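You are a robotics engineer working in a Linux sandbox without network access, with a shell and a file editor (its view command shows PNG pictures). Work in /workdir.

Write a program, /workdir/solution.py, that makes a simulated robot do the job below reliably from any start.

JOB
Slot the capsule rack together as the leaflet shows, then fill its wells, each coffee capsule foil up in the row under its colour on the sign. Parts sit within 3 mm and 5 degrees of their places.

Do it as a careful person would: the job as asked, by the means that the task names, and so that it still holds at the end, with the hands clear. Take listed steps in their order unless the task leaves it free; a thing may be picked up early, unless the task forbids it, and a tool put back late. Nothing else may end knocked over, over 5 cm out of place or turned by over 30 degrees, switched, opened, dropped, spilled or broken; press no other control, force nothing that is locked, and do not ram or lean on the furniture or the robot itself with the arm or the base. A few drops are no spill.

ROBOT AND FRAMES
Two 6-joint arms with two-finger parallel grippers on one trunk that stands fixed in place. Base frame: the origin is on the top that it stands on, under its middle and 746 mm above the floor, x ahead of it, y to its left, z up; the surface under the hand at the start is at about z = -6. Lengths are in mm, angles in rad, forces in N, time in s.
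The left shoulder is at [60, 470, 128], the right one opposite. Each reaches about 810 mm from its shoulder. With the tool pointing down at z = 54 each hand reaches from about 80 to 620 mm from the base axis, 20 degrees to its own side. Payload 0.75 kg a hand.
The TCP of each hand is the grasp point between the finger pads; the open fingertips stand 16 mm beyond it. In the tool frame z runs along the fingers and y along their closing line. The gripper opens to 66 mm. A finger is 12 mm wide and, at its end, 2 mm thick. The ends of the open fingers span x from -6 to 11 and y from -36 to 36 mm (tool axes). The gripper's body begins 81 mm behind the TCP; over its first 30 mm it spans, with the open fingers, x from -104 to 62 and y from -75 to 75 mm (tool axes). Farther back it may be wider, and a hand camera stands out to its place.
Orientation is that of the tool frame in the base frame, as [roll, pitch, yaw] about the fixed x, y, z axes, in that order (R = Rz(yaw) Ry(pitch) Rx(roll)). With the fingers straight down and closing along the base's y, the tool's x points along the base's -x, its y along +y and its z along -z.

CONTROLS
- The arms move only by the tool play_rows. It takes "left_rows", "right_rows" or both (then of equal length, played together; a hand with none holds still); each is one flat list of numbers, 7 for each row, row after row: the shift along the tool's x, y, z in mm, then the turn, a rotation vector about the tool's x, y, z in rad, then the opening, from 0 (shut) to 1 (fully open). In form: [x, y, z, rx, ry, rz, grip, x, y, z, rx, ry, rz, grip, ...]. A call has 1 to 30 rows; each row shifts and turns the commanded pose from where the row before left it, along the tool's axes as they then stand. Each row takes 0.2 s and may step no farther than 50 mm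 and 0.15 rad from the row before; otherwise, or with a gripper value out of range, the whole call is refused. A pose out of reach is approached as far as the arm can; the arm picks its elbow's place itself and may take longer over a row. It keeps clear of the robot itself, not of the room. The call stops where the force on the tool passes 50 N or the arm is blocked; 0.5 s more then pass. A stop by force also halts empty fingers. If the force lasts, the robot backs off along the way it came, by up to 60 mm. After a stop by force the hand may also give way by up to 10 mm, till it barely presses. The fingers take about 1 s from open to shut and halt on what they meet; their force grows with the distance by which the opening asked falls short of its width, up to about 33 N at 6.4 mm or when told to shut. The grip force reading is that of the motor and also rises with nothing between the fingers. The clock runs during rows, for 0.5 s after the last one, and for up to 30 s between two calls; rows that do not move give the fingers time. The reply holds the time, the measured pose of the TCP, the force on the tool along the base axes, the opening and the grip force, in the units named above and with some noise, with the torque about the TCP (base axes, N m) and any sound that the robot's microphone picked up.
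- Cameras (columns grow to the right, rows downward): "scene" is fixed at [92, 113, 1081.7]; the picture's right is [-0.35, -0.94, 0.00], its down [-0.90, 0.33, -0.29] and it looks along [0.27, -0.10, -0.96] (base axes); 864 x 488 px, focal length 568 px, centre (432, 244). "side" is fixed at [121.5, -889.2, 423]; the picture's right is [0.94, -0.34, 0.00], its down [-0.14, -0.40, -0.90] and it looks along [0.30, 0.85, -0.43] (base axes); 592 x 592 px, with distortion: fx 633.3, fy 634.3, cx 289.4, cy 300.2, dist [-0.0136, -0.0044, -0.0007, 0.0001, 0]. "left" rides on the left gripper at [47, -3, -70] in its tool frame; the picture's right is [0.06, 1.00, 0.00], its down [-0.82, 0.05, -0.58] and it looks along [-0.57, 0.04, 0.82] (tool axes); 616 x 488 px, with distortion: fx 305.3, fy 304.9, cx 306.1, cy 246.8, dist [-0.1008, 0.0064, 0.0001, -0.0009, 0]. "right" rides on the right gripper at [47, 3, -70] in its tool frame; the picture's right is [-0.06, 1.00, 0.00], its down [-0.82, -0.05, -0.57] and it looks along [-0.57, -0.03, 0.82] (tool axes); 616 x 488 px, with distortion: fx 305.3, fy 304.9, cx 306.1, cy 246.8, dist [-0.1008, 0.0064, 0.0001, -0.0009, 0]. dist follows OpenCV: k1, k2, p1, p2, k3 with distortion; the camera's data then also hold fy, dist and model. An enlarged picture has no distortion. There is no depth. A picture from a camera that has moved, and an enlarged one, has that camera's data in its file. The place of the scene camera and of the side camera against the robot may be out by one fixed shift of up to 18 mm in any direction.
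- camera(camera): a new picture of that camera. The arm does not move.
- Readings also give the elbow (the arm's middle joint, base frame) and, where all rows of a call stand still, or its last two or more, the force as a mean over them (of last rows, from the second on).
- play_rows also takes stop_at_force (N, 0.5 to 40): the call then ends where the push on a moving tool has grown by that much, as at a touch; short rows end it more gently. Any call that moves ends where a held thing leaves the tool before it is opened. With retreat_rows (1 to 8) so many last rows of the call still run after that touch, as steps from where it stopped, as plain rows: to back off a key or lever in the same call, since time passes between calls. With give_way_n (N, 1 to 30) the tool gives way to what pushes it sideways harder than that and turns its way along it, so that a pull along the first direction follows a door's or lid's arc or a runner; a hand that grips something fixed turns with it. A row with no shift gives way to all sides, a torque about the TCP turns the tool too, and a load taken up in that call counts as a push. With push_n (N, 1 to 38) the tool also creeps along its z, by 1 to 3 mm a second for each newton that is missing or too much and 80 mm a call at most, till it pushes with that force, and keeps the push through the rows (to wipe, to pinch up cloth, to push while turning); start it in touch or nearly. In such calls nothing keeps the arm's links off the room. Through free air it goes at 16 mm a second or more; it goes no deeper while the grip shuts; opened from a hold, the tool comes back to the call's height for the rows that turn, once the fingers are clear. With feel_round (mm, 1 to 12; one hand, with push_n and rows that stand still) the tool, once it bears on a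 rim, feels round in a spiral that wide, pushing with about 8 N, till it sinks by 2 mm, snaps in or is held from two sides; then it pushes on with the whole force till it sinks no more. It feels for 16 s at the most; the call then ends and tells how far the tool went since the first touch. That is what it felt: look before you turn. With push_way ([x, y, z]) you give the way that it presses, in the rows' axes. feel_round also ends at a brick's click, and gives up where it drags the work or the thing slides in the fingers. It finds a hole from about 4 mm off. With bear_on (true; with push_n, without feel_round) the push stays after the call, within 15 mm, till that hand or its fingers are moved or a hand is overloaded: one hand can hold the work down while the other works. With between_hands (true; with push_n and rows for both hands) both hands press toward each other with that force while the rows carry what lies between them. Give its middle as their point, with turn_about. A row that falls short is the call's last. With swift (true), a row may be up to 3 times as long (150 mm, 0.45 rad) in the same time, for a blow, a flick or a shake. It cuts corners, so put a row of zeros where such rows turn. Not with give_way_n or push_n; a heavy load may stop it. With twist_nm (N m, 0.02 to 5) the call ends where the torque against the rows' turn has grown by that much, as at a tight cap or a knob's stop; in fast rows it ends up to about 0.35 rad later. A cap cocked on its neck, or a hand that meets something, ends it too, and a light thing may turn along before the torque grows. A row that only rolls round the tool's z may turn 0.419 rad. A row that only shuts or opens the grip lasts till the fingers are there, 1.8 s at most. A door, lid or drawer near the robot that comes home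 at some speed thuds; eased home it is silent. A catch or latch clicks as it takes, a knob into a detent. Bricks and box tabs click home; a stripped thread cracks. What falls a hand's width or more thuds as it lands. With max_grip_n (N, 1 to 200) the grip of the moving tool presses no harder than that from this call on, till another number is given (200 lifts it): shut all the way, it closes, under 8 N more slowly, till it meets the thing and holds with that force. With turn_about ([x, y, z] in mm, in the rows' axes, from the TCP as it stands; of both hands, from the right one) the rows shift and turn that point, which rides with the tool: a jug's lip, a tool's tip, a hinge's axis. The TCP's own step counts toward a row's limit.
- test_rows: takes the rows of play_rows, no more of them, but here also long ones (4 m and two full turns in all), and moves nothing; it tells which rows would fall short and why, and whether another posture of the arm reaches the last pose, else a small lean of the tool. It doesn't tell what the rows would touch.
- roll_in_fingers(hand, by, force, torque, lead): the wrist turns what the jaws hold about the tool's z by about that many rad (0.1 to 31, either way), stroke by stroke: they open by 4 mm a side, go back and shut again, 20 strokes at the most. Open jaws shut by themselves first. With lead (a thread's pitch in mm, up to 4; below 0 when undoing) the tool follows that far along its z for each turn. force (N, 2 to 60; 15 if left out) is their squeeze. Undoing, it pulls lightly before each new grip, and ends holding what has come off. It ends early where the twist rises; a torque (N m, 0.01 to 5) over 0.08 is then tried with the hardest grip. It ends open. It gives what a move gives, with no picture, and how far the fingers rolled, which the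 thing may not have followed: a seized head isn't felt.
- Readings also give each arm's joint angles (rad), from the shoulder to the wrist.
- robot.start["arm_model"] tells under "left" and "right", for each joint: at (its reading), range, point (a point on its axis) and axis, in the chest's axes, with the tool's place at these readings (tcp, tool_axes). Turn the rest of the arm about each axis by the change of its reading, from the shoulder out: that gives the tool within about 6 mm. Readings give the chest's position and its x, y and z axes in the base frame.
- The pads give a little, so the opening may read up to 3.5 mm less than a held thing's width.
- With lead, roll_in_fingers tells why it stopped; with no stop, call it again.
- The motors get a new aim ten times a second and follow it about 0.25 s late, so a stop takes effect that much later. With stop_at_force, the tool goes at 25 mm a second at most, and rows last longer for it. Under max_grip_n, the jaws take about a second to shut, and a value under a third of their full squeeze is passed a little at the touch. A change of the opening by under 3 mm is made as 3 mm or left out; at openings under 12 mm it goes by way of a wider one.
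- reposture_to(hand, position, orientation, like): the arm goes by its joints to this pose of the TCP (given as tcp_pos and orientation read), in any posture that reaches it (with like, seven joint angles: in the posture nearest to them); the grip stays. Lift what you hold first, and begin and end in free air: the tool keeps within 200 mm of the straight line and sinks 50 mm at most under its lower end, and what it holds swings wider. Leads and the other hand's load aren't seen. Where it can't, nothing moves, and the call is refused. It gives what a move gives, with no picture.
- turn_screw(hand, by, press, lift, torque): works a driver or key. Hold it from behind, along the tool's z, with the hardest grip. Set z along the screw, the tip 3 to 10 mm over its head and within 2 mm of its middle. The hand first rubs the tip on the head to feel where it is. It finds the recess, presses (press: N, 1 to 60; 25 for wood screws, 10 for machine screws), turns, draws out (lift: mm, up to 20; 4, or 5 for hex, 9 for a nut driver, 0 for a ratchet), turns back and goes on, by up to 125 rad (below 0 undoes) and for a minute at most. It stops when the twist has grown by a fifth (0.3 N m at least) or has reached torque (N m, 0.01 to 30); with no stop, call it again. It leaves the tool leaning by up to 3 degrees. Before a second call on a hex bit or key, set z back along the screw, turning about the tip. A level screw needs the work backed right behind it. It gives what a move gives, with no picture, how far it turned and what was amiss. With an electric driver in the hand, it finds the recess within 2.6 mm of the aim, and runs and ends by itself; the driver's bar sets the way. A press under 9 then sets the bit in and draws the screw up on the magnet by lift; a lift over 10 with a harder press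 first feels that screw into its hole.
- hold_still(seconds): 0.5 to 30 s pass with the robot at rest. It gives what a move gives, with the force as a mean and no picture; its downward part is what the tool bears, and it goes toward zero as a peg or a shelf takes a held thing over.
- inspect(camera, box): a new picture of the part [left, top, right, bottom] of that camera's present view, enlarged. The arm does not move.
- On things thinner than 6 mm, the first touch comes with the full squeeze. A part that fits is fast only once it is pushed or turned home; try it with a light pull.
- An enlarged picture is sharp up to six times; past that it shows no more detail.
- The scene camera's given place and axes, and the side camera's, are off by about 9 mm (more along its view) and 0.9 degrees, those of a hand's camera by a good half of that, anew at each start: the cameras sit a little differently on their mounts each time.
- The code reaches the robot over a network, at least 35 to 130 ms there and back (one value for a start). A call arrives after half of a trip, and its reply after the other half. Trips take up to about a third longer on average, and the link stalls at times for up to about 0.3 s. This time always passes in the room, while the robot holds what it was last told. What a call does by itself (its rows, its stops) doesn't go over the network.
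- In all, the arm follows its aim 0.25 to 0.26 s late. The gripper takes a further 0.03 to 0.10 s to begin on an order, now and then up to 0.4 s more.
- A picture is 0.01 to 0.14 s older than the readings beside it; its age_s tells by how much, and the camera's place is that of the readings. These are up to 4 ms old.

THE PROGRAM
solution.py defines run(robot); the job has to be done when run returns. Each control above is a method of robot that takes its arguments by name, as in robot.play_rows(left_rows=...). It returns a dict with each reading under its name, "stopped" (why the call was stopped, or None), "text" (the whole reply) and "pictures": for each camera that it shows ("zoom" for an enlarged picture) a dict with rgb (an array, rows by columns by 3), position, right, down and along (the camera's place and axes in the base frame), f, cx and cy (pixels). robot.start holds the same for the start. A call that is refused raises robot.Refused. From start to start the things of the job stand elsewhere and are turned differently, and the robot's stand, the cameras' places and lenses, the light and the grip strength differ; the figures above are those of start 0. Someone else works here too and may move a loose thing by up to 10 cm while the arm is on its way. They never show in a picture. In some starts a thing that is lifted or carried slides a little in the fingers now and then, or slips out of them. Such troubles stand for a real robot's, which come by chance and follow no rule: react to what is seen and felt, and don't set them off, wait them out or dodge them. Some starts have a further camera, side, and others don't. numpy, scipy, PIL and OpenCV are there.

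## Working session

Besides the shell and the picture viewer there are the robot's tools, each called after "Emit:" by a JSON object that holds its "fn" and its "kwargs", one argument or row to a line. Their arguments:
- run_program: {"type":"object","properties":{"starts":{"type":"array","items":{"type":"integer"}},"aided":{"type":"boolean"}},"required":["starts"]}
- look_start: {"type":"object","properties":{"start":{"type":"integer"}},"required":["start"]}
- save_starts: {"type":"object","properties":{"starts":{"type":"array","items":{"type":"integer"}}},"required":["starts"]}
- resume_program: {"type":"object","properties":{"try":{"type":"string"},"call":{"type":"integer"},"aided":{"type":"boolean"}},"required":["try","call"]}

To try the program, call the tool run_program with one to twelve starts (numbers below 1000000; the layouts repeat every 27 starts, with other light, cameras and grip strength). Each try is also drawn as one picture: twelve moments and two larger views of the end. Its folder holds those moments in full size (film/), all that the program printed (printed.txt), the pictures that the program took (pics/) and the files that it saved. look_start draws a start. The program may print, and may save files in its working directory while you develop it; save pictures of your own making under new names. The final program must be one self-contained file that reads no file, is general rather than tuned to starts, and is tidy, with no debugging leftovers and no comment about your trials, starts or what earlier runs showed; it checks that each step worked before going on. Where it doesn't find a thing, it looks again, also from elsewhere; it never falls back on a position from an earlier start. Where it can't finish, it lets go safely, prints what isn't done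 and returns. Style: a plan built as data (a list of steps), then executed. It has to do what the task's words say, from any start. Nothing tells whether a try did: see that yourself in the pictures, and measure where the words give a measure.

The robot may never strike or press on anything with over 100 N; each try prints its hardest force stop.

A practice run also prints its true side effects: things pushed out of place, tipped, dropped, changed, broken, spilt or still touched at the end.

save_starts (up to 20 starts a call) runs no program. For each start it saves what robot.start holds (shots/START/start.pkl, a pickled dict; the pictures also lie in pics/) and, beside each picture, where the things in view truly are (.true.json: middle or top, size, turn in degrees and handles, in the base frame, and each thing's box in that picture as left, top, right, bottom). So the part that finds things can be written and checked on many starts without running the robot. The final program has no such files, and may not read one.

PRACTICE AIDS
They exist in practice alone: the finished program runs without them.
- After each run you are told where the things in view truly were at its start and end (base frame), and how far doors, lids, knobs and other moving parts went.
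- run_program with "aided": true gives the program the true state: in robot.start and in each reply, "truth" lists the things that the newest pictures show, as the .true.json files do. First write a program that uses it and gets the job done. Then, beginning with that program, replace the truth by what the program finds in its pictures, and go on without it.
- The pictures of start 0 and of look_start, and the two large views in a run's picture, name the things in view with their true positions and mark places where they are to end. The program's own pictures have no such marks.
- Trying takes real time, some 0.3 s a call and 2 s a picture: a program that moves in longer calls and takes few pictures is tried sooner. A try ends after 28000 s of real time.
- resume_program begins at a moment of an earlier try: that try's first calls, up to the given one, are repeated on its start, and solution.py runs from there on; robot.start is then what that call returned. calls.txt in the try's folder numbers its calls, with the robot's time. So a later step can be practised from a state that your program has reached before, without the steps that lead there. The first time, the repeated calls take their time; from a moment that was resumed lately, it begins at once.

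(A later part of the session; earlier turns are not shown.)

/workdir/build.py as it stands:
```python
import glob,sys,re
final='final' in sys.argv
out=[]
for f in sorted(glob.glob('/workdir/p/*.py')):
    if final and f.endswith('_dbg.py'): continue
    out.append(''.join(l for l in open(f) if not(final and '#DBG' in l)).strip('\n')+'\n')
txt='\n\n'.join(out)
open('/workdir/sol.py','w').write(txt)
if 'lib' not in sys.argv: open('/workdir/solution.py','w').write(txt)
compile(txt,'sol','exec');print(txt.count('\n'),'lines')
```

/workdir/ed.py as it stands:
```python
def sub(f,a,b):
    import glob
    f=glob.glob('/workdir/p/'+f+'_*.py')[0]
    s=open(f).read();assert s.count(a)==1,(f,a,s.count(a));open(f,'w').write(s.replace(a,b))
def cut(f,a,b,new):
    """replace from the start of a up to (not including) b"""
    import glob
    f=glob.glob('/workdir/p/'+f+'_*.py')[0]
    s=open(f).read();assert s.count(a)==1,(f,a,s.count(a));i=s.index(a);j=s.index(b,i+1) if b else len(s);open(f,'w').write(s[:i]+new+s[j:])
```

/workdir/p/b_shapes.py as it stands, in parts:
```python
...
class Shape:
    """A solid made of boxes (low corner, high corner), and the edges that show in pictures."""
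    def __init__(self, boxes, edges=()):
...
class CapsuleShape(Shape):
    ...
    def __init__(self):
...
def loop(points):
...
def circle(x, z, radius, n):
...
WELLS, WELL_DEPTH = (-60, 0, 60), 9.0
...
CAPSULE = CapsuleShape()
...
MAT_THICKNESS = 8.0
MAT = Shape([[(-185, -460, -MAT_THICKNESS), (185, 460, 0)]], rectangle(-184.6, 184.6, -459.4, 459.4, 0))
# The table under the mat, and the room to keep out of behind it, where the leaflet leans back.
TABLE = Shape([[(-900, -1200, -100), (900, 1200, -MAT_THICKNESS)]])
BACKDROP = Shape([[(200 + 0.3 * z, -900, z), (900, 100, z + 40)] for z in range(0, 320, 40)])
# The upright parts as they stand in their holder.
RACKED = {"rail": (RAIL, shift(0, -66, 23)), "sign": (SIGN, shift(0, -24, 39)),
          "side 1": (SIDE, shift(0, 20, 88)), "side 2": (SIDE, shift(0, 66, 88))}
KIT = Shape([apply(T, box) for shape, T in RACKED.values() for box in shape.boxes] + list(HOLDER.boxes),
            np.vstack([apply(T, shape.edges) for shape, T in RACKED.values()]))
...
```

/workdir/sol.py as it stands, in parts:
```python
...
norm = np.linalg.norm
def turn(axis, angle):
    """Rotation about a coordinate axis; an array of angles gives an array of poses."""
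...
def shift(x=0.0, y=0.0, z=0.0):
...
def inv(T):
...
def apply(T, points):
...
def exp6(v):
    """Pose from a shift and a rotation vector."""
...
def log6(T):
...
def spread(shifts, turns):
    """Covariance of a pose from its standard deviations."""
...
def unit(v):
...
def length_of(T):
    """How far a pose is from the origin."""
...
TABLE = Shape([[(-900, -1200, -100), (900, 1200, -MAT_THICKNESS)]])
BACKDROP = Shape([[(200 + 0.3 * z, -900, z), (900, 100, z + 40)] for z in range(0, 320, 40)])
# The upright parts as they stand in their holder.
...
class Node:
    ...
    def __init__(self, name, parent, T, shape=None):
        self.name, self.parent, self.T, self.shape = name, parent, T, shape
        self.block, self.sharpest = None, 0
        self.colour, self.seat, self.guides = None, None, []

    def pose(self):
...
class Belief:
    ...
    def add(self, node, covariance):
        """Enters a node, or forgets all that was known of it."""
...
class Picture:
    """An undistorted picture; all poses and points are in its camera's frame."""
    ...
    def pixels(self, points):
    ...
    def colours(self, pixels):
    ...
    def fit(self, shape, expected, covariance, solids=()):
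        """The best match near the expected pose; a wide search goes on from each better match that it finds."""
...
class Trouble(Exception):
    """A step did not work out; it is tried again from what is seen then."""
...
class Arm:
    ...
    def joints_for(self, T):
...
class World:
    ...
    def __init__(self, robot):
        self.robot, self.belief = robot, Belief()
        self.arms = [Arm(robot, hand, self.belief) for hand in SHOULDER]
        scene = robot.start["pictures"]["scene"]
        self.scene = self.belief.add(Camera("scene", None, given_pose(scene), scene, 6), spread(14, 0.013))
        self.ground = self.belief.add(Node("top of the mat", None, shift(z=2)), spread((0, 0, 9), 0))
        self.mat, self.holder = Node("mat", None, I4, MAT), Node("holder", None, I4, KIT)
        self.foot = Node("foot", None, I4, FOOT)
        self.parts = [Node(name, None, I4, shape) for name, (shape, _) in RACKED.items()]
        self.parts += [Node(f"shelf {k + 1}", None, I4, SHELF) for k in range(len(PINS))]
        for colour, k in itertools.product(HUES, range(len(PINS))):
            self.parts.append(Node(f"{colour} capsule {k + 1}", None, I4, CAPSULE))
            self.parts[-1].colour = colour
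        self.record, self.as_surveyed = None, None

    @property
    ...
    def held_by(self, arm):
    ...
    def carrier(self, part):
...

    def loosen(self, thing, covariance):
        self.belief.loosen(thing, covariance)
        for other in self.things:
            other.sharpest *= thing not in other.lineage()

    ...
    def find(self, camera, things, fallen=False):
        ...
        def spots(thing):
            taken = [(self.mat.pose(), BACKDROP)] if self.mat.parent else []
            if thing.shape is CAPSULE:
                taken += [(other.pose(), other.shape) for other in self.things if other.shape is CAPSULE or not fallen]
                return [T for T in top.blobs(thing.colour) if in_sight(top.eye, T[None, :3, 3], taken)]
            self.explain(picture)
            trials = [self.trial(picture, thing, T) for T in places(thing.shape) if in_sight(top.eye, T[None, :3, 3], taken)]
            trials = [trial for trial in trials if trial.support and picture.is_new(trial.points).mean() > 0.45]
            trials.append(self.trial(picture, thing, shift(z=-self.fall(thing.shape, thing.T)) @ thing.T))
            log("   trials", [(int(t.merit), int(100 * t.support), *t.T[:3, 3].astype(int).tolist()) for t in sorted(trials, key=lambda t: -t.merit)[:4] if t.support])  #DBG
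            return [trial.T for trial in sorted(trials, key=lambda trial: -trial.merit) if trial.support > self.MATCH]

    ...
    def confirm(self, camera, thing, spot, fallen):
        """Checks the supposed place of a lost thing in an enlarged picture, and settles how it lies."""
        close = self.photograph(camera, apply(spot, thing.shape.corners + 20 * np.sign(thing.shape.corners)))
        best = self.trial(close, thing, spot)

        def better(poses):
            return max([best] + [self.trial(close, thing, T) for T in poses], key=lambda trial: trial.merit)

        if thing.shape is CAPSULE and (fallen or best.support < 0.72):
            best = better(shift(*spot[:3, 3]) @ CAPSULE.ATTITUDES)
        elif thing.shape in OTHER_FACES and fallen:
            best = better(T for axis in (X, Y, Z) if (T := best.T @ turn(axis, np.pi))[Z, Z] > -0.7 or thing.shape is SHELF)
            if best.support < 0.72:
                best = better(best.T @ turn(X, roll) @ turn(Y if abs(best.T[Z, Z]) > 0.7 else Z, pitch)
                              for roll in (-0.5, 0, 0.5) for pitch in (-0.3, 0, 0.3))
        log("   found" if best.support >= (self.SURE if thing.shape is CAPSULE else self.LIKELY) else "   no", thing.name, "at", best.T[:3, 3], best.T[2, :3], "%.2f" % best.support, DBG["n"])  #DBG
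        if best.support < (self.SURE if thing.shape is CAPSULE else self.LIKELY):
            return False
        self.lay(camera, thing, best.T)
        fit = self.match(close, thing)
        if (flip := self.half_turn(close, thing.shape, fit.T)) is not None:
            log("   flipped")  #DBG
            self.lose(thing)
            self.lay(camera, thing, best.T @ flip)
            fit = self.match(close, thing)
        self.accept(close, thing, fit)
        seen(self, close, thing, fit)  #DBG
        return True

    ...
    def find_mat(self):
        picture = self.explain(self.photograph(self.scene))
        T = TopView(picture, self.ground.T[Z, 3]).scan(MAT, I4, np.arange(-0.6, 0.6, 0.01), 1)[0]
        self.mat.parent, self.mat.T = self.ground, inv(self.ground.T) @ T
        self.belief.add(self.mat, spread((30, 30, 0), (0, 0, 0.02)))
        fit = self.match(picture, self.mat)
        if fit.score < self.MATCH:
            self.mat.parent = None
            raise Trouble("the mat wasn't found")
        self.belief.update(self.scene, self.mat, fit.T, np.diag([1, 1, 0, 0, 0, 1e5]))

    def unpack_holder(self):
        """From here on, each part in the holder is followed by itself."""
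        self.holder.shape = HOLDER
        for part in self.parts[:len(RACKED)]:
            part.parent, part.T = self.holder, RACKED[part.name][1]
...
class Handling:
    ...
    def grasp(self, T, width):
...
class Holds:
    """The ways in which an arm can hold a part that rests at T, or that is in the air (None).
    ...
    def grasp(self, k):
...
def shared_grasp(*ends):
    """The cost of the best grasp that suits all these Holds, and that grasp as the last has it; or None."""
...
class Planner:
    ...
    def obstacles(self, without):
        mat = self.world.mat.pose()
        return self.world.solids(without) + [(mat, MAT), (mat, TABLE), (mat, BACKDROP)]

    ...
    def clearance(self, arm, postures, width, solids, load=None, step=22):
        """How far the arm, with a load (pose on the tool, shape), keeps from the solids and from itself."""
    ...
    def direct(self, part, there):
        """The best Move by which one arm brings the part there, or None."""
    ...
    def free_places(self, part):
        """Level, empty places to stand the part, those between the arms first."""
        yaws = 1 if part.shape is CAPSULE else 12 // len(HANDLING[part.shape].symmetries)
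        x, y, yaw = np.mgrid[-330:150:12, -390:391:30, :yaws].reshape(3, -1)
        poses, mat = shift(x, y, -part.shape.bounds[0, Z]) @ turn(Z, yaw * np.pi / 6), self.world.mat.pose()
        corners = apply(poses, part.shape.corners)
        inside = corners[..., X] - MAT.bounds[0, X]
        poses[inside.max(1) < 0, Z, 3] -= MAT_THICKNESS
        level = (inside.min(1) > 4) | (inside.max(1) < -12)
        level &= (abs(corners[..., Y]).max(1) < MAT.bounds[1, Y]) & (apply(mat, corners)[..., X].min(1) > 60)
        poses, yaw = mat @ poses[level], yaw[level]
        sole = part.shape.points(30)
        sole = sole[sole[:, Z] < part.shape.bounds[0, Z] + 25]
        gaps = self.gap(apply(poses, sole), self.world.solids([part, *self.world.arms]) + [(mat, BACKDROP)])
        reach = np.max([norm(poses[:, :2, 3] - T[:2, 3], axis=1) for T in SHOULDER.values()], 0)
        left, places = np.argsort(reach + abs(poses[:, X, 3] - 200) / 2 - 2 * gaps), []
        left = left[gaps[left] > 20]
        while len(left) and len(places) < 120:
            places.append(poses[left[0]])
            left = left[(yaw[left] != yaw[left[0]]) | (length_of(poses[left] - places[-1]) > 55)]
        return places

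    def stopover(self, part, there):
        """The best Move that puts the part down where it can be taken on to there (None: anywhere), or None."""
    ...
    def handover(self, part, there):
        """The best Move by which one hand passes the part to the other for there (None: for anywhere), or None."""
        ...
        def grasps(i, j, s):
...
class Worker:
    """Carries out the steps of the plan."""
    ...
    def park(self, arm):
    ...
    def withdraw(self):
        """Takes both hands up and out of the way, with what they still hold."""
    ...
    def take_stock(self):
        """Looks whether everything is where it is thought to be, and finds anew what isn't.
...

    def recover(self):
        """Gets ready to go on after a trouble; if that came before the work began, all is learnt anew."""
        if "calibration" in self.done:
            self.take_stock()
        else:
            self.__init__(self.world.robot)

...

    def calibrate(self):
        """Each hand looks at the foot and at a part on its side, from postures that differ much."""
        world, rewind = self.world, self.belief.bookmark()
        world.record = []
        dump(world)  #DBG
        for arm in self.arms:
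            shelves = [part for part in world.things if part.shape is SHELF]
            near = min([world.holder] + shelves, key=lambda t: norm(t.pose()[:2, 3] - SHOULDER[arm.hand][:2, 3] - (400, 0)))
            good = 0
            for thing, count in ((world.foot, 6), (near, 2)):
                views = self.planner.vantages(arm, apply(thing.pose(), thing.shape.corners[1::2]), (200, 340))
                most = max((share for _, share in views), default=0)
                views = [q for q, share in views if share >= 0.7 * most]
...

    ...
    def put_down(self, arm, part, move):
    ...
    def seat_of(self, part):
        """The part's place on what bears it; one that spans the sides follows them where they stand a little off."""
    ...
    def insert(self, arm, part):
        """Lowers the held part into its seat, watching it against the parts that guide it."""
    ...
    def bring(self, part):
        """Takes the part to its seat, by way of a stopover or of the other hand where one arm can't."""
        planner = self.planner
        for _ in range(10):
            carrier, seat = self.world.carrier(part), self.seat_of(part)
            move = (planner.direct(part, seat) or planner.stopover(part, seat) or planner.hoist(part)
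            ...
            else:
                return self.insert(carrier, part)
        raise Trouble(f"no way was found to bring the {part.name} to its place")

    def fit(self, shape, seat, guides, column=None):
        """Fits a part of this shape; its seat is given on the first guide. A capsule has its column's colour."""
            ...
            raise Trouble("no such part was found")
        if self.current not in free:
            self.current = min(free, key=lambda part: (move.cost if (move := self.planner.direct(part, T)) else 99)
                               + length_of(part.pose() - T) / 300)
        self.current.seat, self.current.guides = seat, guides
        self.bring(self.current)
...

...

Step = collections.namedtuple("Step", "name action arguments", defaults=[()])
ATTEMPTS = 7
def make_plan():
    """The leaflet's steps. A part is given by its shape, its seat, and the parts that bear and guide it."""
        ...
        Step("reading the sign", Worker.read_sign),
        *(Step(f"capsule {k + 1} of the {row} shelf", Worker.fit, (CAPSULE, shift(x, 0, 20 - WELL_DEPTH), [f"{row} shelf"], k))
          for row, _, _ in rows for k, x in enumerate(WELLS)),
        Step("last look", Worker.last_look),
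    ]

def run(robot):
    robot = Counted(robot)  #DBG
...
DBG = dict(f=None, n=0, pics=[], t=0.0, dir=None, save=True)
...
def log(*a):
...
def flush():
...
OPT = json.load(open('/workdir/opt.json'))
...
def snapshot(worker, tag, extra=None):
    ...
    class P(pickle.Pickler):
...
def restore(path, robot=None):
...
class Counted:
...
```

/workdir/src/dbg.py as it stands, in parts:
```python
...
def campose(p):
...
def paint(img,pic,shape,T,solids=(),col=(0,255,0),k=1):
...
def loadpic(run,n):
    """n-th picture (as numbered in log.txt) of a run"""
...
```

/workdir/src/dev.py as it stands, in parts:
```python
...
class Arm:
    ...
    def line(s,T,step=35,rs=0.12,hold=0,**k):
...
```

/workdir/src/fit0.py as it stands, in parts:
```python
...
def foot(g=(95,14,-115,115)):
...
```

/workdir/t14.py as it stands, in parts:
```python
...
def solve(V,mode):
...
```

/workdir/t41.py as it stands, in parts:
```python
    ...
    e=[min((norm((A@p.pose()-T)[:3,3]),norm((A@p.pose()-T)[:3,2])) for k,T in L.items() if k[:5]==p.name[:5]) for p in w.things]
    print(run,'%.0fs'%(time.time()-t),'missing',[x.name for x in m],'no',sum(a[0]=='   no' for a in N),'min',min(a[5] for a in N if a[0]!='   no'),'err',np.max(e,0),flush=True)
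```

View /tmp/a.png

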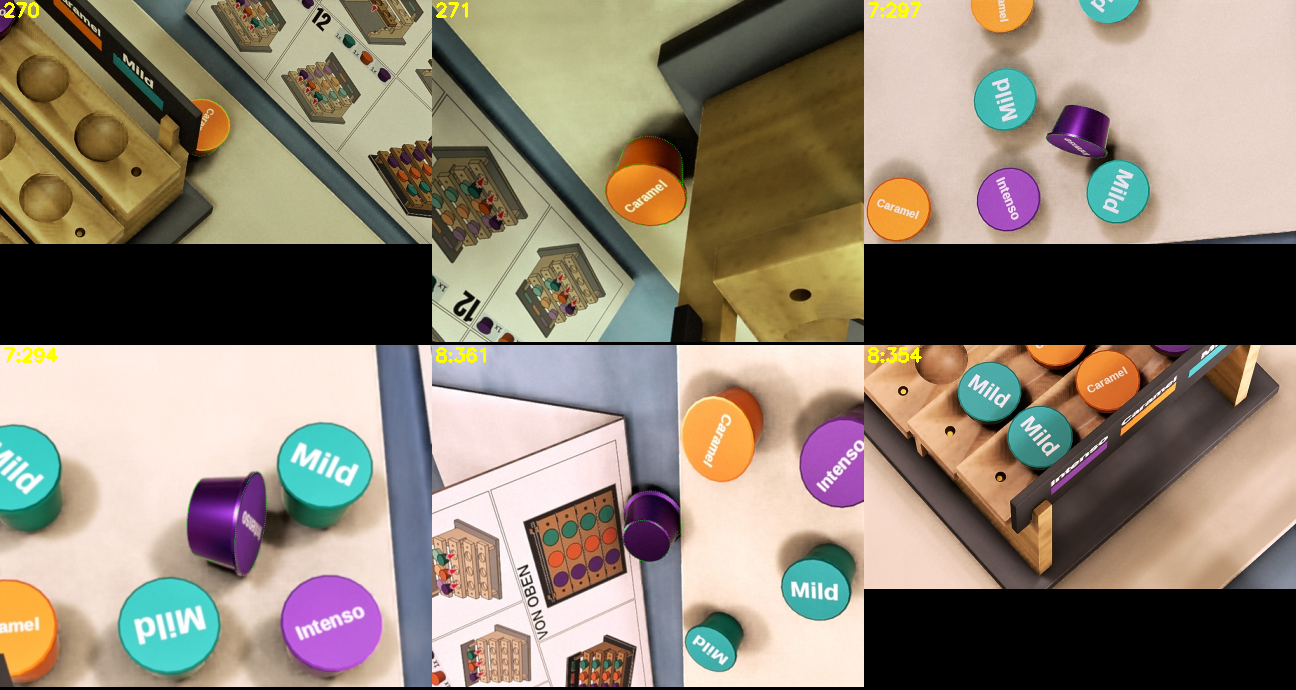

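```bash
cd /workdir && cat > t51.py <<'E'
import sys;sys.path.insert(0,'src')
from dbg import *
import sol
DBG['save']=False
for f in ('020_start18/s/14_3.pkl','020_start7/s/16_3r.pkl','020_start8/s/19_3.pkl'):
    wk=restore('runs/'+f)[0];w=wk.world;p=wk.current;P=wk.planner
    print(f,'in mat',(inv(w.mat.pose())@p.pose())[:3,3],'foot in mat',(inv(w.mat.pose())@w.foot.pose())[:3,3])
    a=w.arms[1];H=Holds(P,a,p,p.pose())
    print(' reachable',np.isfinite(H.cost).sum(1))
    sol_=P.obstacles([p,*w.arms])
    for name,S in (('all',sol_),('nobackdrop',sol_[:-1])):
        R=np.full(H.cost.shape,-99.)
        for k,s in zip(*np.nonzero(np.isfinite(H.cost))):
            g=H.handling.grasp(H.grasps[k,s],H.widths[k])
            R[k,s]=P.clearance(a,a.joints_for((p.pose()@g.T)[None]),g.opening,S,step=12)[0]
        print(' ',name,R.max(1).round().astype(int))
E
python t51.py; python - <<'E'
import json,glob
for f in sorted(glob.glob('/workdir/shots/*/pics/*scene*.true.json'))[:2]:
    d=json.load(open(f));d=d if isinstance(d,list) else d.get('things',d)
    print(f,[ (t['name'],{k:v for k,v in t.items() if k not in('name','box')}) for t in d if not any(x in t['name'] for x in('capsule','shelf','side','rail','sign'))])
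E
```

```text
020_start18/s/14_3.pkl in mat [140.5  -73.61  15.31] foot in mat [-19.84   0.15   7.69]
 reachable [0 0 0 0 5 7 8 7 7 1 0 0 0 2 6 7 8 6 5 0 0 0 0 0 0 0 0 0 0 0 0 0 0 0]
  all [-99 -99 -99 -99  -6  -3  -3  -4  -5  -6 -99 -99 -99  -6  -5  -3  -3 -12 -37 -99 -99 -99 -99 -99 -99 -99 -99 -99 -99 -99 -99 -99 -99 -99]
  nobackdrop [-99 -99 -99 -99  -2   9   8  -3  -2  -6 -99 -99 -99  -6  -3  -3   2 -12 -37 -99 -99 -99 -99 -99 -99 -99 -99 -99 -99 -99 -99 -99 -99 -99]
020_start7/s/16_3r.pkl in mat [ 104.26 -292.52   18.62] foot in mat [-20.76  -0.08   7.61]
 reachable [5 5 8 8 8 7 7 7 6 5 0 0 0 4 4 5 5 5 7 7 8 5 5 6 5 0 0 0 0 0 0 0 4 5]
  all [ -2  -1  -1   0  -8 -18 -19 -20 -20 -20 -99 -99 -99 -48 -16 -15   0   0   0   0  -1  -1  -2  -4 -31 -99 -99 -99 -99 -99 -99 -99  -2   2]
  nobackdrop [ -2  -1  -1   0   0   0   0  -1  -2 -13 -99 -99 -99 -48  -2  -1   0   0   0   0  -1  -1  -2  -4 -31 -99 -99 -99 -99 -99 -99 -99  -2   2]
020_start8/s/19_3.pkl in mat [ 201.08 -343.57   11.  ] foot in mat [-21.     0.39   7.36]
 reachable [ 3  0  0  0  0  0  0  0  0  0  0  0  0  0  0  0  0  0  0  0  0  1  3 12 14 18 22 22 22 23 23 18 14 12]
  all [-45 -99 -99 -99 -99 -99 -99 -99 -99 -99 -99 -99 -99 -99 -99 -99 -99 -99 -99 -99 -99 -25 -20  -5  -5  -6  -7  -8  -9  -8  -7  -6 -19 -20]
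  nobackdrop [-45 -99 -99 -99 -99 -99 -99 -99 -99 -99 -99 -99 -99 -99 -99 -99 -99 -99 -99 -99 -99 -25  -8   8   8  15  14  13  12  13  14  15   8   8]
/workdir/shots/0/pics/000_scene.true.json [('slate foot', {'centre': [368.0, 34.0, 9.0], 'size': [250.0, 250.0, 14.0], 'yaw': -95.0, 'tilt': 0, 'foot_top_z': [2.0, 16.0]})]
/workdir/shots/1/pics/000_scene.true.json [('slate foot', {'centre': [377.0, 61.0, 11.0], 'size': [250.0, 250.0, 14.0], 'yaw': -17.0, 'tilt': 0, 'foot_top_z': [4.0, 18.0]})]
```

```bash
cd /workdir && cat > t52.py <<'E'
import sys;sys.path.insert(0,'src')
from dbg import *
DBG['save']=False
ims=[]
for r in ('020_start18','020_start7','020_start8','020_start23'):
    w=restore(f'runs/{r}/s/4_0.pkl')[0].world
    d=loadpic(r,1);pic=Picture(None,d);im=d['rgb'].copy();C=inv(w.scene.pose())@w.mat.pose()
    for x in (185,200,215,230,245):
        a,b=pic.pixels(apply(C,[[x,-500,-8],[x,150,-8]])).astype(int).tolist();cv2.line(im,a,b,(255,0,0) if x==200 else (0,255,0),1) if x in (200,230) else 0
    for y in range(-500,200,100):
        a,=pic.pixels(apply(C,[[200,y,-8]])).astype(int).tolist();cv2.circle(im,a,3,(255,255,0),-1)
    ims.append(im[:300,150:864])
cv2.imwrite('/tmp/a.png',np.vstack([np.hstack(ims[:2]),np.hstack(ims[2:])])[...,::-1])
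E
python t52.py
```

```text
(no output)
```

View /tmp/a.png

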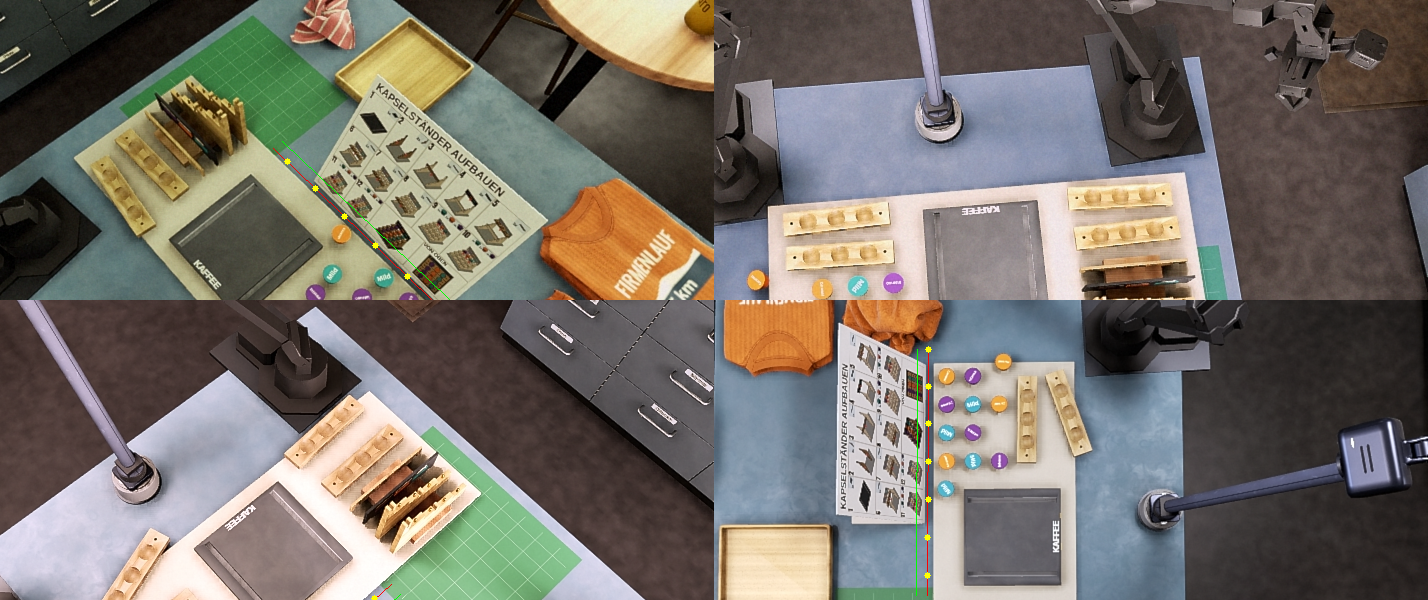

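```bash
cd /workdir && cat > t52.py <<'E'
import sys;sys.path.insert(0,'src')
from dbg import *
DBG['save']=False
def ray(r,u):
    w=restore(f'runs/{r}/s/4_0.pkl')[0].world;d=loadpic(r,1);C=inv(w.mat.pose())@w.scene.pose()
    return C[:3,3],C[:3,:3]@np.r_[(np.array(u)-(d['cx'],d['cy']))/d['f'],1]
def tri(*R):
    A=sum(np.eye(3)-np.outer(unit(d),unit(d)) for e,d in R);b=sum((np.eye(3)-np.outer(unit(d),unit(d)))@e for e,d in R);p=np.linalg.solve(A,b)
    return p,[norm(np.cross(p-e,unit(d))).round(1) for e,d in R]
print(tri(ray('020_start18',(527,75)),ray('020_start23',(272,214))))
print(tri(ray('020_start18',(696,217)),ray('020_start23',(274,23))))
for r,u,y in (('020_start18',(527,75),40),('020_start18',(696,217),-380),('020_start23',(274,23),-380)):
    e,d=ray(r,u);print(e,e+d*(y-e[1])/d[1])
E
python t52.py
```

```text
(array([327.76, -23.03, 319.69]), [np.float64(15.6), np.float64(15.6)])
(array([ 323.15, -408.57,  328.23]), [np.float64(19.8), np.float64(19.8)])
[-211.25 -339.19 1038.27] [403.39  40.   195.25]
[-211.25 -339.19 1038.27] [ 168.72 -380.    515.54]
[ -15.55   75.1  1467.49] [ 305.16 -380.    432.63]
```

```bash
cd /workdir && cat > t52.py <<'E'
import sys;sys.path.insert(0,'src')
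from dbg import *
DBG['save']=False
seen_=set();ims=[]
for f in sorted(glob.glob('runs/*/layout.pkl'))[::-1]:
    r=f.split('/')[1];s=int(r.split('start')[1])
    if s%27 in seen_:continue
    L=pickle.load(open(f,'rb'))
    if 'mat' not in L:continue
    try:d=loadpic(r,1)
    except Exception:continue
    seen_.add(s%27);pic=Picture(None,d);C=inv(campose(d))@L['mat']
    C=pic.fit(MAT,C,spread((15,15,3),(0,0,.02))+1e-8*np.eye(6)).T
    x,y=np.meshgrid(np.arange(260,170,-1.),np.arange(150,-550,-1.5),indexing='ij')
    im=pic.colours(pic.pixels(apply(C,np.stack([x,y,0*x-4],-1)))).astype(np.uint8)
    im[60,::4]=(255,0,0);im[45,::4]=(0,255,0);im[:,33]=(255,0,0);cv2.putText(im,str(s),(0,12),0,.5,(255,255,0),2);ims.append(im)
while len(ims)%3:ims.append(ims[0]*0)
cv2.imwrite('/tmp/a.png',np.vstack([np.hstack(ims[i:i+3]) for i in range(0,len(ims),3)])[...,::-1]);print(sorted(seen_))
E
python t52.py
```

```text
[0, 1, 2, 3, 4, 5, 6, 7, 8, 9, 10, 11, 12, 13, 14, 15, 16, 17, 18, 19, 20, 21, 22, 23, 26]
```

View /tmp/a.png

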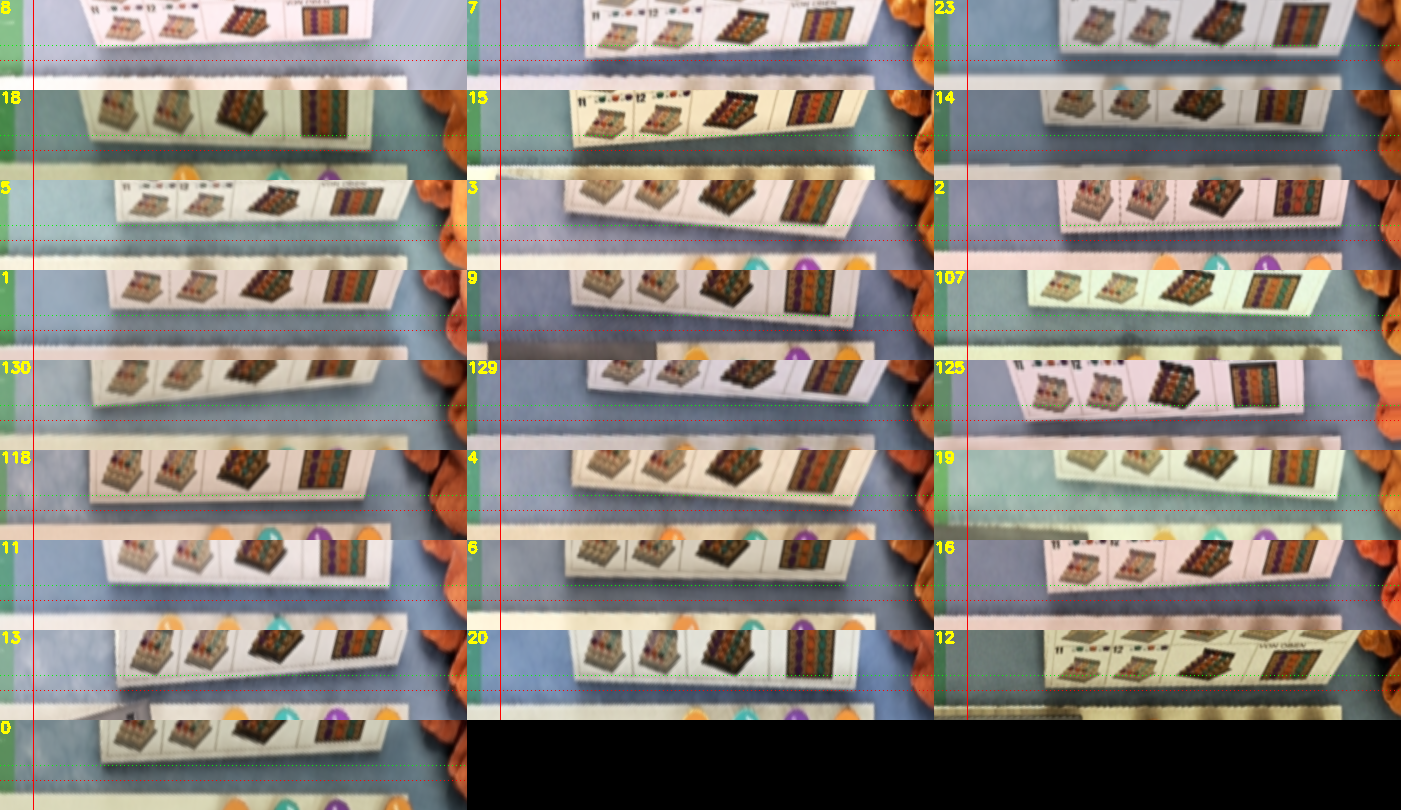

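```bash
cd /workdir && cat > t53.py <<'E'
import sys;sys.path.insert(0,'src')
from dbg import *
DBG['save']=False
seen_=set();D=[]
for f in sorted(glob.glob('runs/*/layout.pkl'))[::-1]:
    r=f.split('/')[1];s=int(r.split('start')[1])
    if s%27 in seen_:continue
    L=pickle.load(open(f,'rb'))
    if 'mat' not in L:continue
    try:d=loadpic(r,1)
    except Exception:continue
    seen_.add(s%27);pic=Picture(None,d);C=inv(campose(d))@L['mat']
    D.append((s,d,pic,pic.fit(MAT,C,spread((15,15,10),(.01,.01,.02))).T))
def leaf(W,H,lean):
    return Shape([[(lean*H+5,-W,0),(lean*H+6,W,1)]],loop(np.array([(0,-W,0),(0,W,0),(lean*H,W,H),(lean*H,-W,H)])))
if __name__=='__main__':
  for W,H,lean in itertools.product((210,),(300,315,330),(.27,.32,.37)):
    S=leaf(W,H,lean)
    sc=[pic.fit(S,C@shift(216,-222,-8),spread((12,20,1),(.003,.003,.03))).support for s,d,pic,C in D[:10]]
    print(W,H,lean,np.round(sc,2),'%.3f'%np.mean(sc))
E
python t53.py
```

```text
210 300 0.27 [0.56 0.71 0.52 0.54 0.72 0.56 0.6  0.63 0.67 0.53] 0.604
210 300 0.32 [0.59 0.67 0.48 0.66 0.7  0.48 0.66 0.62 0.56 0.57] 0.598
210 300 0.37 [0.56 0.64 0.58 0.7  0.72 0.51 0.62 0.66 0.58 0.61] 0.617
210 315 0.27 [0.54 0.75 0.5  0.61 0.62 0.53 0.58 0.59 0.54 0.56] 0.581
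210 315 0.32 [0.56 0.69 0.57 0.67 0.67 0.5  0.66 0.53 0.57 0.5 ] 0.592
210 315 0.37 [0.55 0.61 0.65 0.77 0.76 0.57 0.65 0.58 0.62 0.61] 0.635
210 330 0.27 [0.64 0.68 0.51 0.62 0.63 0.55 0.56 0.71 0.63 0.59] 0.610
210 330 0.32 [0.52 0.65 0.57 0.73 0.66 0.6  0.6  0.52 0.59 0.55] 0.599
210 330 0.37 [0.47 0.65 0.64 0.64 0.81 0.53 0.64 0.67 0.69 0.68] 0.643
```

```bash
cd /workdir && cat > t54.py <<'E'
from t53 import *
best=[]
for W,H,lean in itertools.product((205,210,215),(285,305,325,345),(.364,.42,.47)):
    S=leaf(W,H,lean)
    sc=[pic.fit(S,C@shift(216,-222,-8),spread((12,20,1),(.003,.003,.03))).support for s,d,pic,C in D[:12]]
    best.append((np.mean(sc).round(3),W,H,lean))
best.sort(reverse=True);print(best[:6])
S=leaf(*best[0][1:]);ims=[]
for s,d,pic,C in D[:6]:
    f=pic.fit(S,C@shift(216,-222,-8),spread((12,20,1),(.003,.003,.03)))
    im=paint(d['rgb'].copy(),pic,S,f.T,col=(255,0,0));u=pic.pixels(apply(f.T,S.edges[:,0])).mean(0).astype(int)
    im=np.pad(im,((200,200),(200,200),(0,0)))[u[1]+40:u[1]+360,u[0]+40:u[0]+360];ims.append(im)
cv2.imwrite('/tmp/a.png',np.vstack([np.hstack(ims[:3]),np.hstack(ims[3:])])[...,::-1])
E
python t54.py
```

```text
[(np.float64(0.764), 205, 285, 0.47), (np.float64(0.763), 210, 285, 0.47), (np.float64(0.757), 205, 305, 0.47), (np.float64(0.729), 210, 305, 0.47), (np.float64(0.712), 205, 325, 0.42), (np.float64(0.706), 215, 285, 0.47)]
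```

View /tmp/a.png

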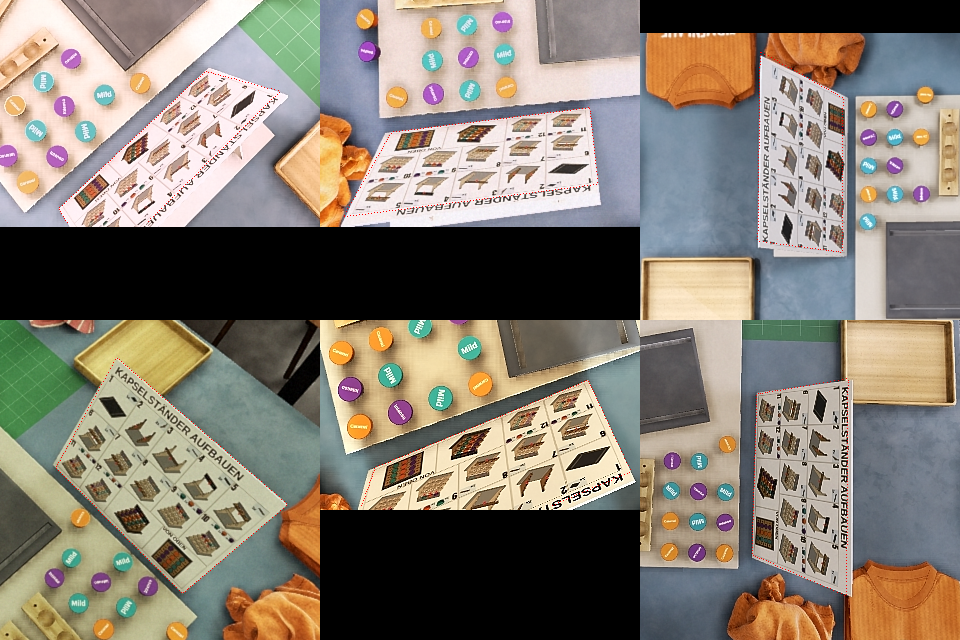

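```bash
cd /workdir && cat > t54.py <<'E'
from t53 import *
best=[]
for W,H,lean in itertools.product((206,208.5),(275,285,295),(.466,.5,.54)):
    S=leaf(W,H,lean)
    sc=[pic.fit(S,C@shift(216,-222,-8),spread((12,20,1),(.003,.003,.03))).support for s,d,pic,C in D]
    best.append((float(np.mean(sc).round(3)),W,H,lean))
best.sort(reverse=True);print(best[:8])
S=leaf(*best[0][1:]);ims=[]
for s,d,pic,C in D:
    f=pic.fit(S,C@shift(216,-222,-8),spread((12,20,1),(.003,.003,.03)))
    print(s,'%.2f'%f.score,(log6(inv(C)@f.T)*U)[[0,1,5]].round(),end=' | ')
E
python t54.py
```

```text
[(0.796, 206, 275, 0.54), (0.783, 208.5, 275, 0.54), (0.765, 208.5, 285, 0.5), (0.76, 206, 295, 0.5), (0.757, 206, 285, 0.54), (0.75, 206, 285, 0.5), (0.747, 208.5, 285, 0.466), (0.747, 206, 295, 0.54)]
8 0.76 [ 218. -192.   16.] | 7 0.64 [ 195. -234.   32.] | 23 0.82 [ 208. -251.   -4.] | 18 0.76 [ 188. -199.  -13.] | 15 0.92 [ 213. -215.   47.] | 14 0.87 [ 223. -220.  -17.] | 5 0.82 [ 218. -230.    5.] | 3 0.67 [ 213. -212.  -40.] | 2 0.84 [ 211. -253.   17.] | 1 0.91 [ 222. -220.   -3.] | 9 0.69 [ 210. -214.  -58.] | 107 0.88 [ 219. -197.  -26.] | 130 0.80 [ 227. -200.   60.] | 129 0.80 [ 225. -245.  -31.] | 125 0.84 [ 205. -191.   17.] | 118 0.84 [ 212. -203.   10.] | 4 0.70 [ 213. -223.  -30.] | 19 0.67 [ 217. -239.  -50.] | 11 0.71 [ 215. -218.  -15.] | 6 0.89 [ 222. -201.   -8.] | 16 0.93 [ 215. -226.   36.] | 13 0.81 [ 216. -229.   56.] | 20 0.86 [ 206. -218.  -22.] | 12 0.83 [ 204. -231.    9.] | 0 0.70 [ 224. -217.   54.] | 
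```

```bash
cd /workdir && cat > t54.py <<'E'
from t53 import *
best=[]
cov=spread((10,20,4),(.006,.01,.03))
for W,H,lean,z in itertools.product((206,209),(255,265,275),(.53,.577,.62),(-8,-3)):
    S=leaf(W,H,lean)
    sc=[pic.fit(S,C@shift(216,-222,z),cov).support for s,d,pic,C in D]
    best.append((float(np.mean(sc).round(3)),W,H,lean,z))
best.sort(reverse=True);print(best[:8])
S=leaf(*best[0][1:4]);ims=[]
for s,d,pic,C in D:
    f=pic.fit(S,C@shift(216,-222,best[0][4]),cov)
    print(s,'%.2f'%f.score,(log6(inv(C)@f.T)*U)[[0,1,2,5]].round(),end=' | ')
E
python t54.py
```

```text
[(0.935, 209, 265, 0.577, -3), (0.935, 209, 255, 0.62, -3), (0.93, 209, 265, 0.577, -8), (0.918, 209, 265, 0.53, -3), (0.915, 206, 265, 0.53, -3), (0.914, 209, 265, 0.53, -8), (0.913, 209, 255, 0.62, -8), (0.904, 206, 265, 0.53, -8)]
8 0.89 [ 219. -196.    2.   19.] | 7 0.84 [ 208. -237.   -4.   32.] | 23 0.86 [ 206. -245.    2.   -7.] | 18 0.97 [ 204. -196.   -4.  -19.] | 15 1.00 [ 213. -219.    2.   48.] | 14 0.98 [ 222. -224.   -3.  -16.] | 5 0.96 [ 220. -234.    5.    4.] | 3 0.85 [ 219. -212.  -11.  -62.] | 2 0.92 [ 209. -248.   -4.   14.] | 1 0.99 [ 222. -224.    2.   -1.] | 9 0.99 [ 210. -218.   -0.  -57.] | 107 1.00 [ 219. -201.    3.  -26.] | 130 0.92 [ 225. -195.    0.   58.] | 129 0.86 [ 224. -239.   -1.  -34.] | 125 0.85 [ 204. -195.    0.   18.] | 118 0.96 [ 205. -206.    5.    6.] | 4 0.93 [ 215. -217.   -5.  -52.] | 19 0.97 [ 220. -242.   -2.  -50.] | 11 0.98 [ 213. -223.   -0.  -11.] | 6 0.99 [ 218. -204.    2.   -7.] | 16 1.00 [ 215. -231.    4.   36.] | 13 0.93 [ 213. -233.   -2.   52.] | 20 0.99 [ 203. -222.    1.  -22.] | 12 0.93 [ 204. -234.  -10.    9.] | 0 0.88 [ 223. -209.   -3.   30.] | 
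```

```bash
cd /workdir; cat > t55.py <<'E'
import sys;sys.path.insert(0,'src')
from dbg import *
import sol
DBG['save']=False
def stairs(x0): return Shape([[(x0+.57*z,-900,z),(900,20,z+20)] for z in range(0,280,20)])
if __name__=='__main__':
 for f in ('020_start18/s/14_3.pkl','020_start7/s/16_3r.pkl'):
    wk=restore('runs/'+f)[0];w=wk.world;p=wk.current;P=wk.planner
    for t in w.loose:
        if t is not p:t.parent=None
    print(f,log6(w.mat.pose()));rows={}
    for B in (BACKDROP,stairs(198),stairs(214)):
        sol.BACKDROP=B
        for x in (175,160,145,130):
            s=''
            for y in range(40,-200,-20):
                p.T=inv(w.ground.T)@w.mat.pose()@shift(x,y,12)
                s+=''.join(a.hand[0] for a in w.arms if shared_grasp(Holds(P,a,p,p.pose())))[:1] or '.'
            rows[x]=rows.get(x,'')+'   '+s
    for x in rows:print(x,rows[x])
E
time python t55.py
```

```text
020_start18/s/14_3.pkl [379.07  82.96   2.     0.     0.    -0.12]
175    .........rrr   l........rrr   l.ll..rrrrrr
160    ........rrrr   l.....rrrrrr   l.....rrrrrr
145    ........rrrr   l......rrrrr   l.....rrrrrr
130    ........rrrr   ........rrrr   ........rrrr
020_start7/s/16_3r.pkl [357.12  45.42   2.65   0.     0.    -0.08]
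175    .........rrr   l......rrrrr   llll..rrrrrr
160    ........rrrr   ll....rrrrrr   lll...rrrrrr
145    .......rrrrr   l......rrrrr   l.....rrrrrr
130    ........rrrr   .......rrrrr   .......rrrrr
real	1m45.615s
user	1m44.845s
sys	0m0.715s
```

```bash
cd /workdir && cat > e1.py <<'E'
from ed import *
sub('b','''BACKDROP = Shape([[(200 + 0.3 * z, -900, z), (900, 100, z + 40)] for z in range(0, 320, 40)])''',
'''BACKDROP = Shape([[(198 + 0.57 * z, -480, z), (900, 25, z + 20)] for z in range(0, 280, 20)]
                 + [[(198, -900, 0), (900, -480, 90)]])''')
E
python e1.py; python build.py lib; cat > t56.py <<'E'
import sys;sys.path.insert(0,'src')
from dbg import *
import sol
DBG['save']=False
r=np.random.default_rng(0)
for f in ('020_start7/s/16_3r.pkl','020_start8/s/19_3.pkl'):
    wk=restore('runs/'+f)[0];w=wk.world;p=wk.current;P=wk.planner
    for t in w.loose:
        if t is not p:t.parent=None
    def how():
        seat=wk.seat_of(p);t=time.time()
        for n,g in (('direct',lambda:P.direct(p,seat)),('stop',lambda:P.stopover(p,seat)),('hand',lambda:P.handover(p,seat)),('handN',lambda:P.handover(p,None))):
            if g():return n+'%.0fs'%(time.time()-t)
        return '--%.0fs'%(time.time()-t)
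    print(f,how())
    for tilt,z in ((1.35,18.6),(np.pi,12)):
        o=[]
        for k in range(8):
            p.T=inv(w.ground.T)@w.mat.pose()@shift(r.uniform(-170,160),r.uniform(-430,-170),z)@turn(Z,k*np.pi/4)@turn(X,tilt)
            o.append(how())
        print(tilt,*o)
E
time python t56.py
```

```text
2315 lines
020_start7/s/16_3r.pkl direct0s
1.35 direct0s hand14s direct0s direct0s hand16s direct0s direct0s direct0s
3.141592653589793 hand0s hand0s hand0s hand0s hand0s hand0s hand0s hand0s
020_start8/s/19_3.pkl --2s
1.35 direct0s direct0s direct0s direct0s direct0s direct0s direct1s direct0s
3.141592653589793 hand0s hand0s hand0s hand0s hand1s hand0s hand0s hand1s
real	0m42.185s
user	0m42.107s
sys	0m0.056s
```

```bash
cd /workdir && cat > e1.py <<'E'
from ed import *
cut('b','''# The table under the mat, and the room''','''# The upright parts as they''','''TABLE = Shape([[(-900, -1200, -100), (900, 1200, -MAT_THICKNESS)]])
# The leaflet leans back behind the mat. The hands keep out of the room under it, and of the corner beside it.
LEAFLET = Shape([[(160, -209, 0), (161, 209, 1)]], loop([(0, -209, 0), (0, 209, 0), (153, 209, 265), (153, -209, 265)]))
BACKDROP = Shape([[(0.577 * z - 2, -225, z), (700, 225, z + 20)] for z in range(0, 280, 20)])
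CORNER = Shape([[(198, -900, 0), (900, -480, 90)], [(235, -480, 0), (900, -400, 90)]])
''')
sub('f','''        self.record, self.as_surveyed = None, None
''','''        self.leaflet, self.record, self.as_surveyed = shift(195, -200), None, None
''')
sub('f','''    def loosen(self, thing, covariance):''','''    def out_of_bounds(self):
        mat = self.mat.pose()
        return [(mat @ self.leaflet, BACKDROP), (mat, CORNER)] if self.mat.parent else []

    def loosen(self, thing, covariance):''')
sub('f','''taken = [(self.mat.pose(), BACKDROP)] if self.mat.parent else []''','''taken = self.out_of_bounds()''')
sub('f','''np.diag([1, 1, 0, 0, 0, 1e5]))
''','''np.diag([1, 1, 0, 0, 0, 1e5]))
        leaflet = picture.fit(LEAFLET, fit.T @ shift(215, -222, -3), spread((10, 20, 3), (0.006, 0.01, 0.03)))
        if leaflet.score > self.SURE:
            self.leaflet = exp6(log6(inv(fit.T) @ leaflet.T) * (1, 1, 0, 0, 0, 1))
        log("   leaflet %.2f" % leaflet.score, log6(self.leaflet) * U)  #DBG
''')
sub('g','''[(mat, MAT), (mat, TABLE), (mat, BACKDROP)]''','''[(mat, MAT), (mat, TABLE)] + self.world.out_of_bounds()''')
sub('g','''+ [(mat, BACKDROP)])''','''+ self.world.out_of_bounds())''')
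E
python e1.py; python build.py lib; sed -i "s/'err',np.max(e,0),/'err',np.max(e,0),(log6(w.leaflet)*U)[[0,1,5]].round(),/" t41.py; python t41.py '020*' '019*' 2>&1 | tail -12
```

```text
2324 lines
020_start14 6s missing ['shelf 4'] no 0 min 0.75 err [1.45 0.01] [ 222. -223.  -15.]
020_start15 18s missing [] no 2 min 0.73 err [1.26 0.  ] [ 213. -219.   48.]
020_start18 7s missing [] no 0 min 0.75 err [2.05 0.05] [ 204. -196.  -19.]
020_start23 7s missing [] no 0 min 0.60 err [1.33 0.01] [ 206. -246.   -7.]
020_start7 6s missing [] no 0 min 0.74 err [1.53 0.01] [ 208. -238.   30.]
020_start8 7s missing [] no 3 min 0.68 err [3.93 0.01] [ 219. -196.   20.]
019_start1 12s missing [] no 1 min 0.80 err [0.78 0.  ] [ 221. -224.   -1.]
019_start2 38s missing [] no 3 min 0.61 err [2.63 0.06] [ 205. -248.   19.]
019_start3 7s missing [] no 0 min 0.74 err [1.19 0.01] [ 218. -211.  -60.]
019_start5 7s missing [] no 0 min 0.73 err [1.3  0.01] [ 220. -234.    3.]
```

```bash
cd /workdir && cat > e1.py <<'E'
from ed import *
sub('c','''self.colour, self.seat, self.guides = None, None, []''','''self.colour, self.seat, self.guides, self.setbacks = None, None, [], 0''')
cut('h','''    def recover(self):''','''    def calibrate(self):''','''    def recover(self, afresh):
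        """Gets ready to go on after a trouble, with empty hands if afresh.
        If the trouble came before the work began, all is learnt anew."""
        if "calibration" not in self.done:
            return self.__init__(self.world.robot)
        if afresh:
            self.stand_back()
        self.take_stock()

    def empty_hands(self, but=None):
        for arm in self.arms:
            if (part := self.world.held_by(arm)) not in (None, but):
                self.put_down(arm, part, self.planner.stopover(part, None))
                self.park(arm)

    def stand_back(self):
        self.withdraw()
        self.empty_hands()

''')
sub('h','''        planner = self.planner
        for _ in range(10):''','''        planner = self.planner
        self.empty_hands(but=part)
        for _ in range(10):''')
sub('h','''        raise Trouble(f"no way was found''','''        part.setbacks += 1
        raise Trouble(f"no way was found''')
cut('h','''        if self.current not in free:''','''        self.current.seat,''','''
        def effort(part):
            move = self.planner.direct(part, T)
            return part.setbacks, (move.cost if move else 99) + length_of(part.pose() - T) / 300

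        if self.current not in free or self.current.setbacks and not self.world.carrier(self.current):
            self.current = min(free, key=effort)
''')
sub('f','''            best = better(shift(*spot[:3, 3]) @ CAPSULE.ATTITUDES)''','''            best = best._replace(merit=1.08 * best.merit)
            best = better(shift(*spot[:3, 3]) @ CAPSULE.ATTITUDES)''')
sub('i','''Step = collections.namedtuple("Step", "name action arguments", defaults=[()])''',
'''# The steps of one group may be done in any order.
Step = collections.namedtuple("Step", "name action arguments group", defaults=[(), None])''')
sub('i','''        *(Step(f"capsule {k + 1} of the {row} shelf", Worker.fit, (CAPSULE, shift(x, 0, 20 - WELL_DEPTH), [f"{row} shelf"], k))
''','''        *(Step(f"capsule {k + 1} of the {row} shelf", Worker.fit,
               (CAPSULE, shift(x, 0, 20 - WELL_DEPTH), [f"{row} shelf"], k), group=row)
''')
cut('i','''def run(robot):''',None,'''def next_step(left, failures):
    """The first step that is left, or another of its group if it keeps failing."""
    peers = [step for step in left if step.group and step.group == left[0].group]
    return min(peers, key=lambda step: failures[step.name] // 2, default=left[0])


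def run(robot):
    robot = Counted(robot)  #DBG
    worker, plan, failures, troubled = Worker(robot), make_plan(), collections.Counter(), False
    if "from" in OPT: worker, troubled = restore(OPT["from"][0] + "/s/%s.pkl" % OPT["from"][1], robot)  #DBG
    while left := [step for step in plan if step.name not in worker.done]:
        name, action, arguments, _ = next_step(left, failures)
        if failures[name] >= ATTEMPTS:
            break
        k = [s.name for s in plan].index(name); tag = "%d_%d%s" % (k, failures[name], "r" * troubled)  #DBG
        DBG["step"] = k; DBG["worker"] = worker  #DBG
        if k >= OPT.get("steps", 99): flush(); return  #DBG
        log("=====", tag, name, "cpu %.0f" % time.process_time(), "calls", robot.calls); snapshot(worker, tag, troubled)  #DBG
        try:
            if troubled:
                worker.recover(afresh=failures[name] in (3, 5))
            else:
                worker.done[name] = action(worker, *arguments)
            troubled = False
        except (Trouble, robot.Refused) as trouble:
            print(f"{name}: {trouble}")
            if failures[name] >= OPT.get("fails", 99): log("TROUBLE", trouble); flush(); return  #DBG
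            log("TROUBLE", trouble)  #DBG
            failures[name] += 1
            troubled = True
    flush()  #DBG
    if left and "calibration" in worker.done:
        try:
            worker.stand_back()
        except (Trouble, robot.Refused) as trouble:
            print(trouble)
    if "drop" in OPT: return  #DBG
    print("Not done: " + ", ".join(step.name for step in left) if left else "The rack is built and filled.")
''')
E
python e1.py; python build.py; echo '{"fails":4}' > opt.json; df -h /workdir | tail -1; du -sh runs; free -m | head -2; nproc
```

```text
2345 lines
/dev/vda        252G  9.8G   72G  13% /
8.0G	runs
               total        used        free      shared  buff/cache   available
Mem:            3984         380        3270          13         594        3604
2
```

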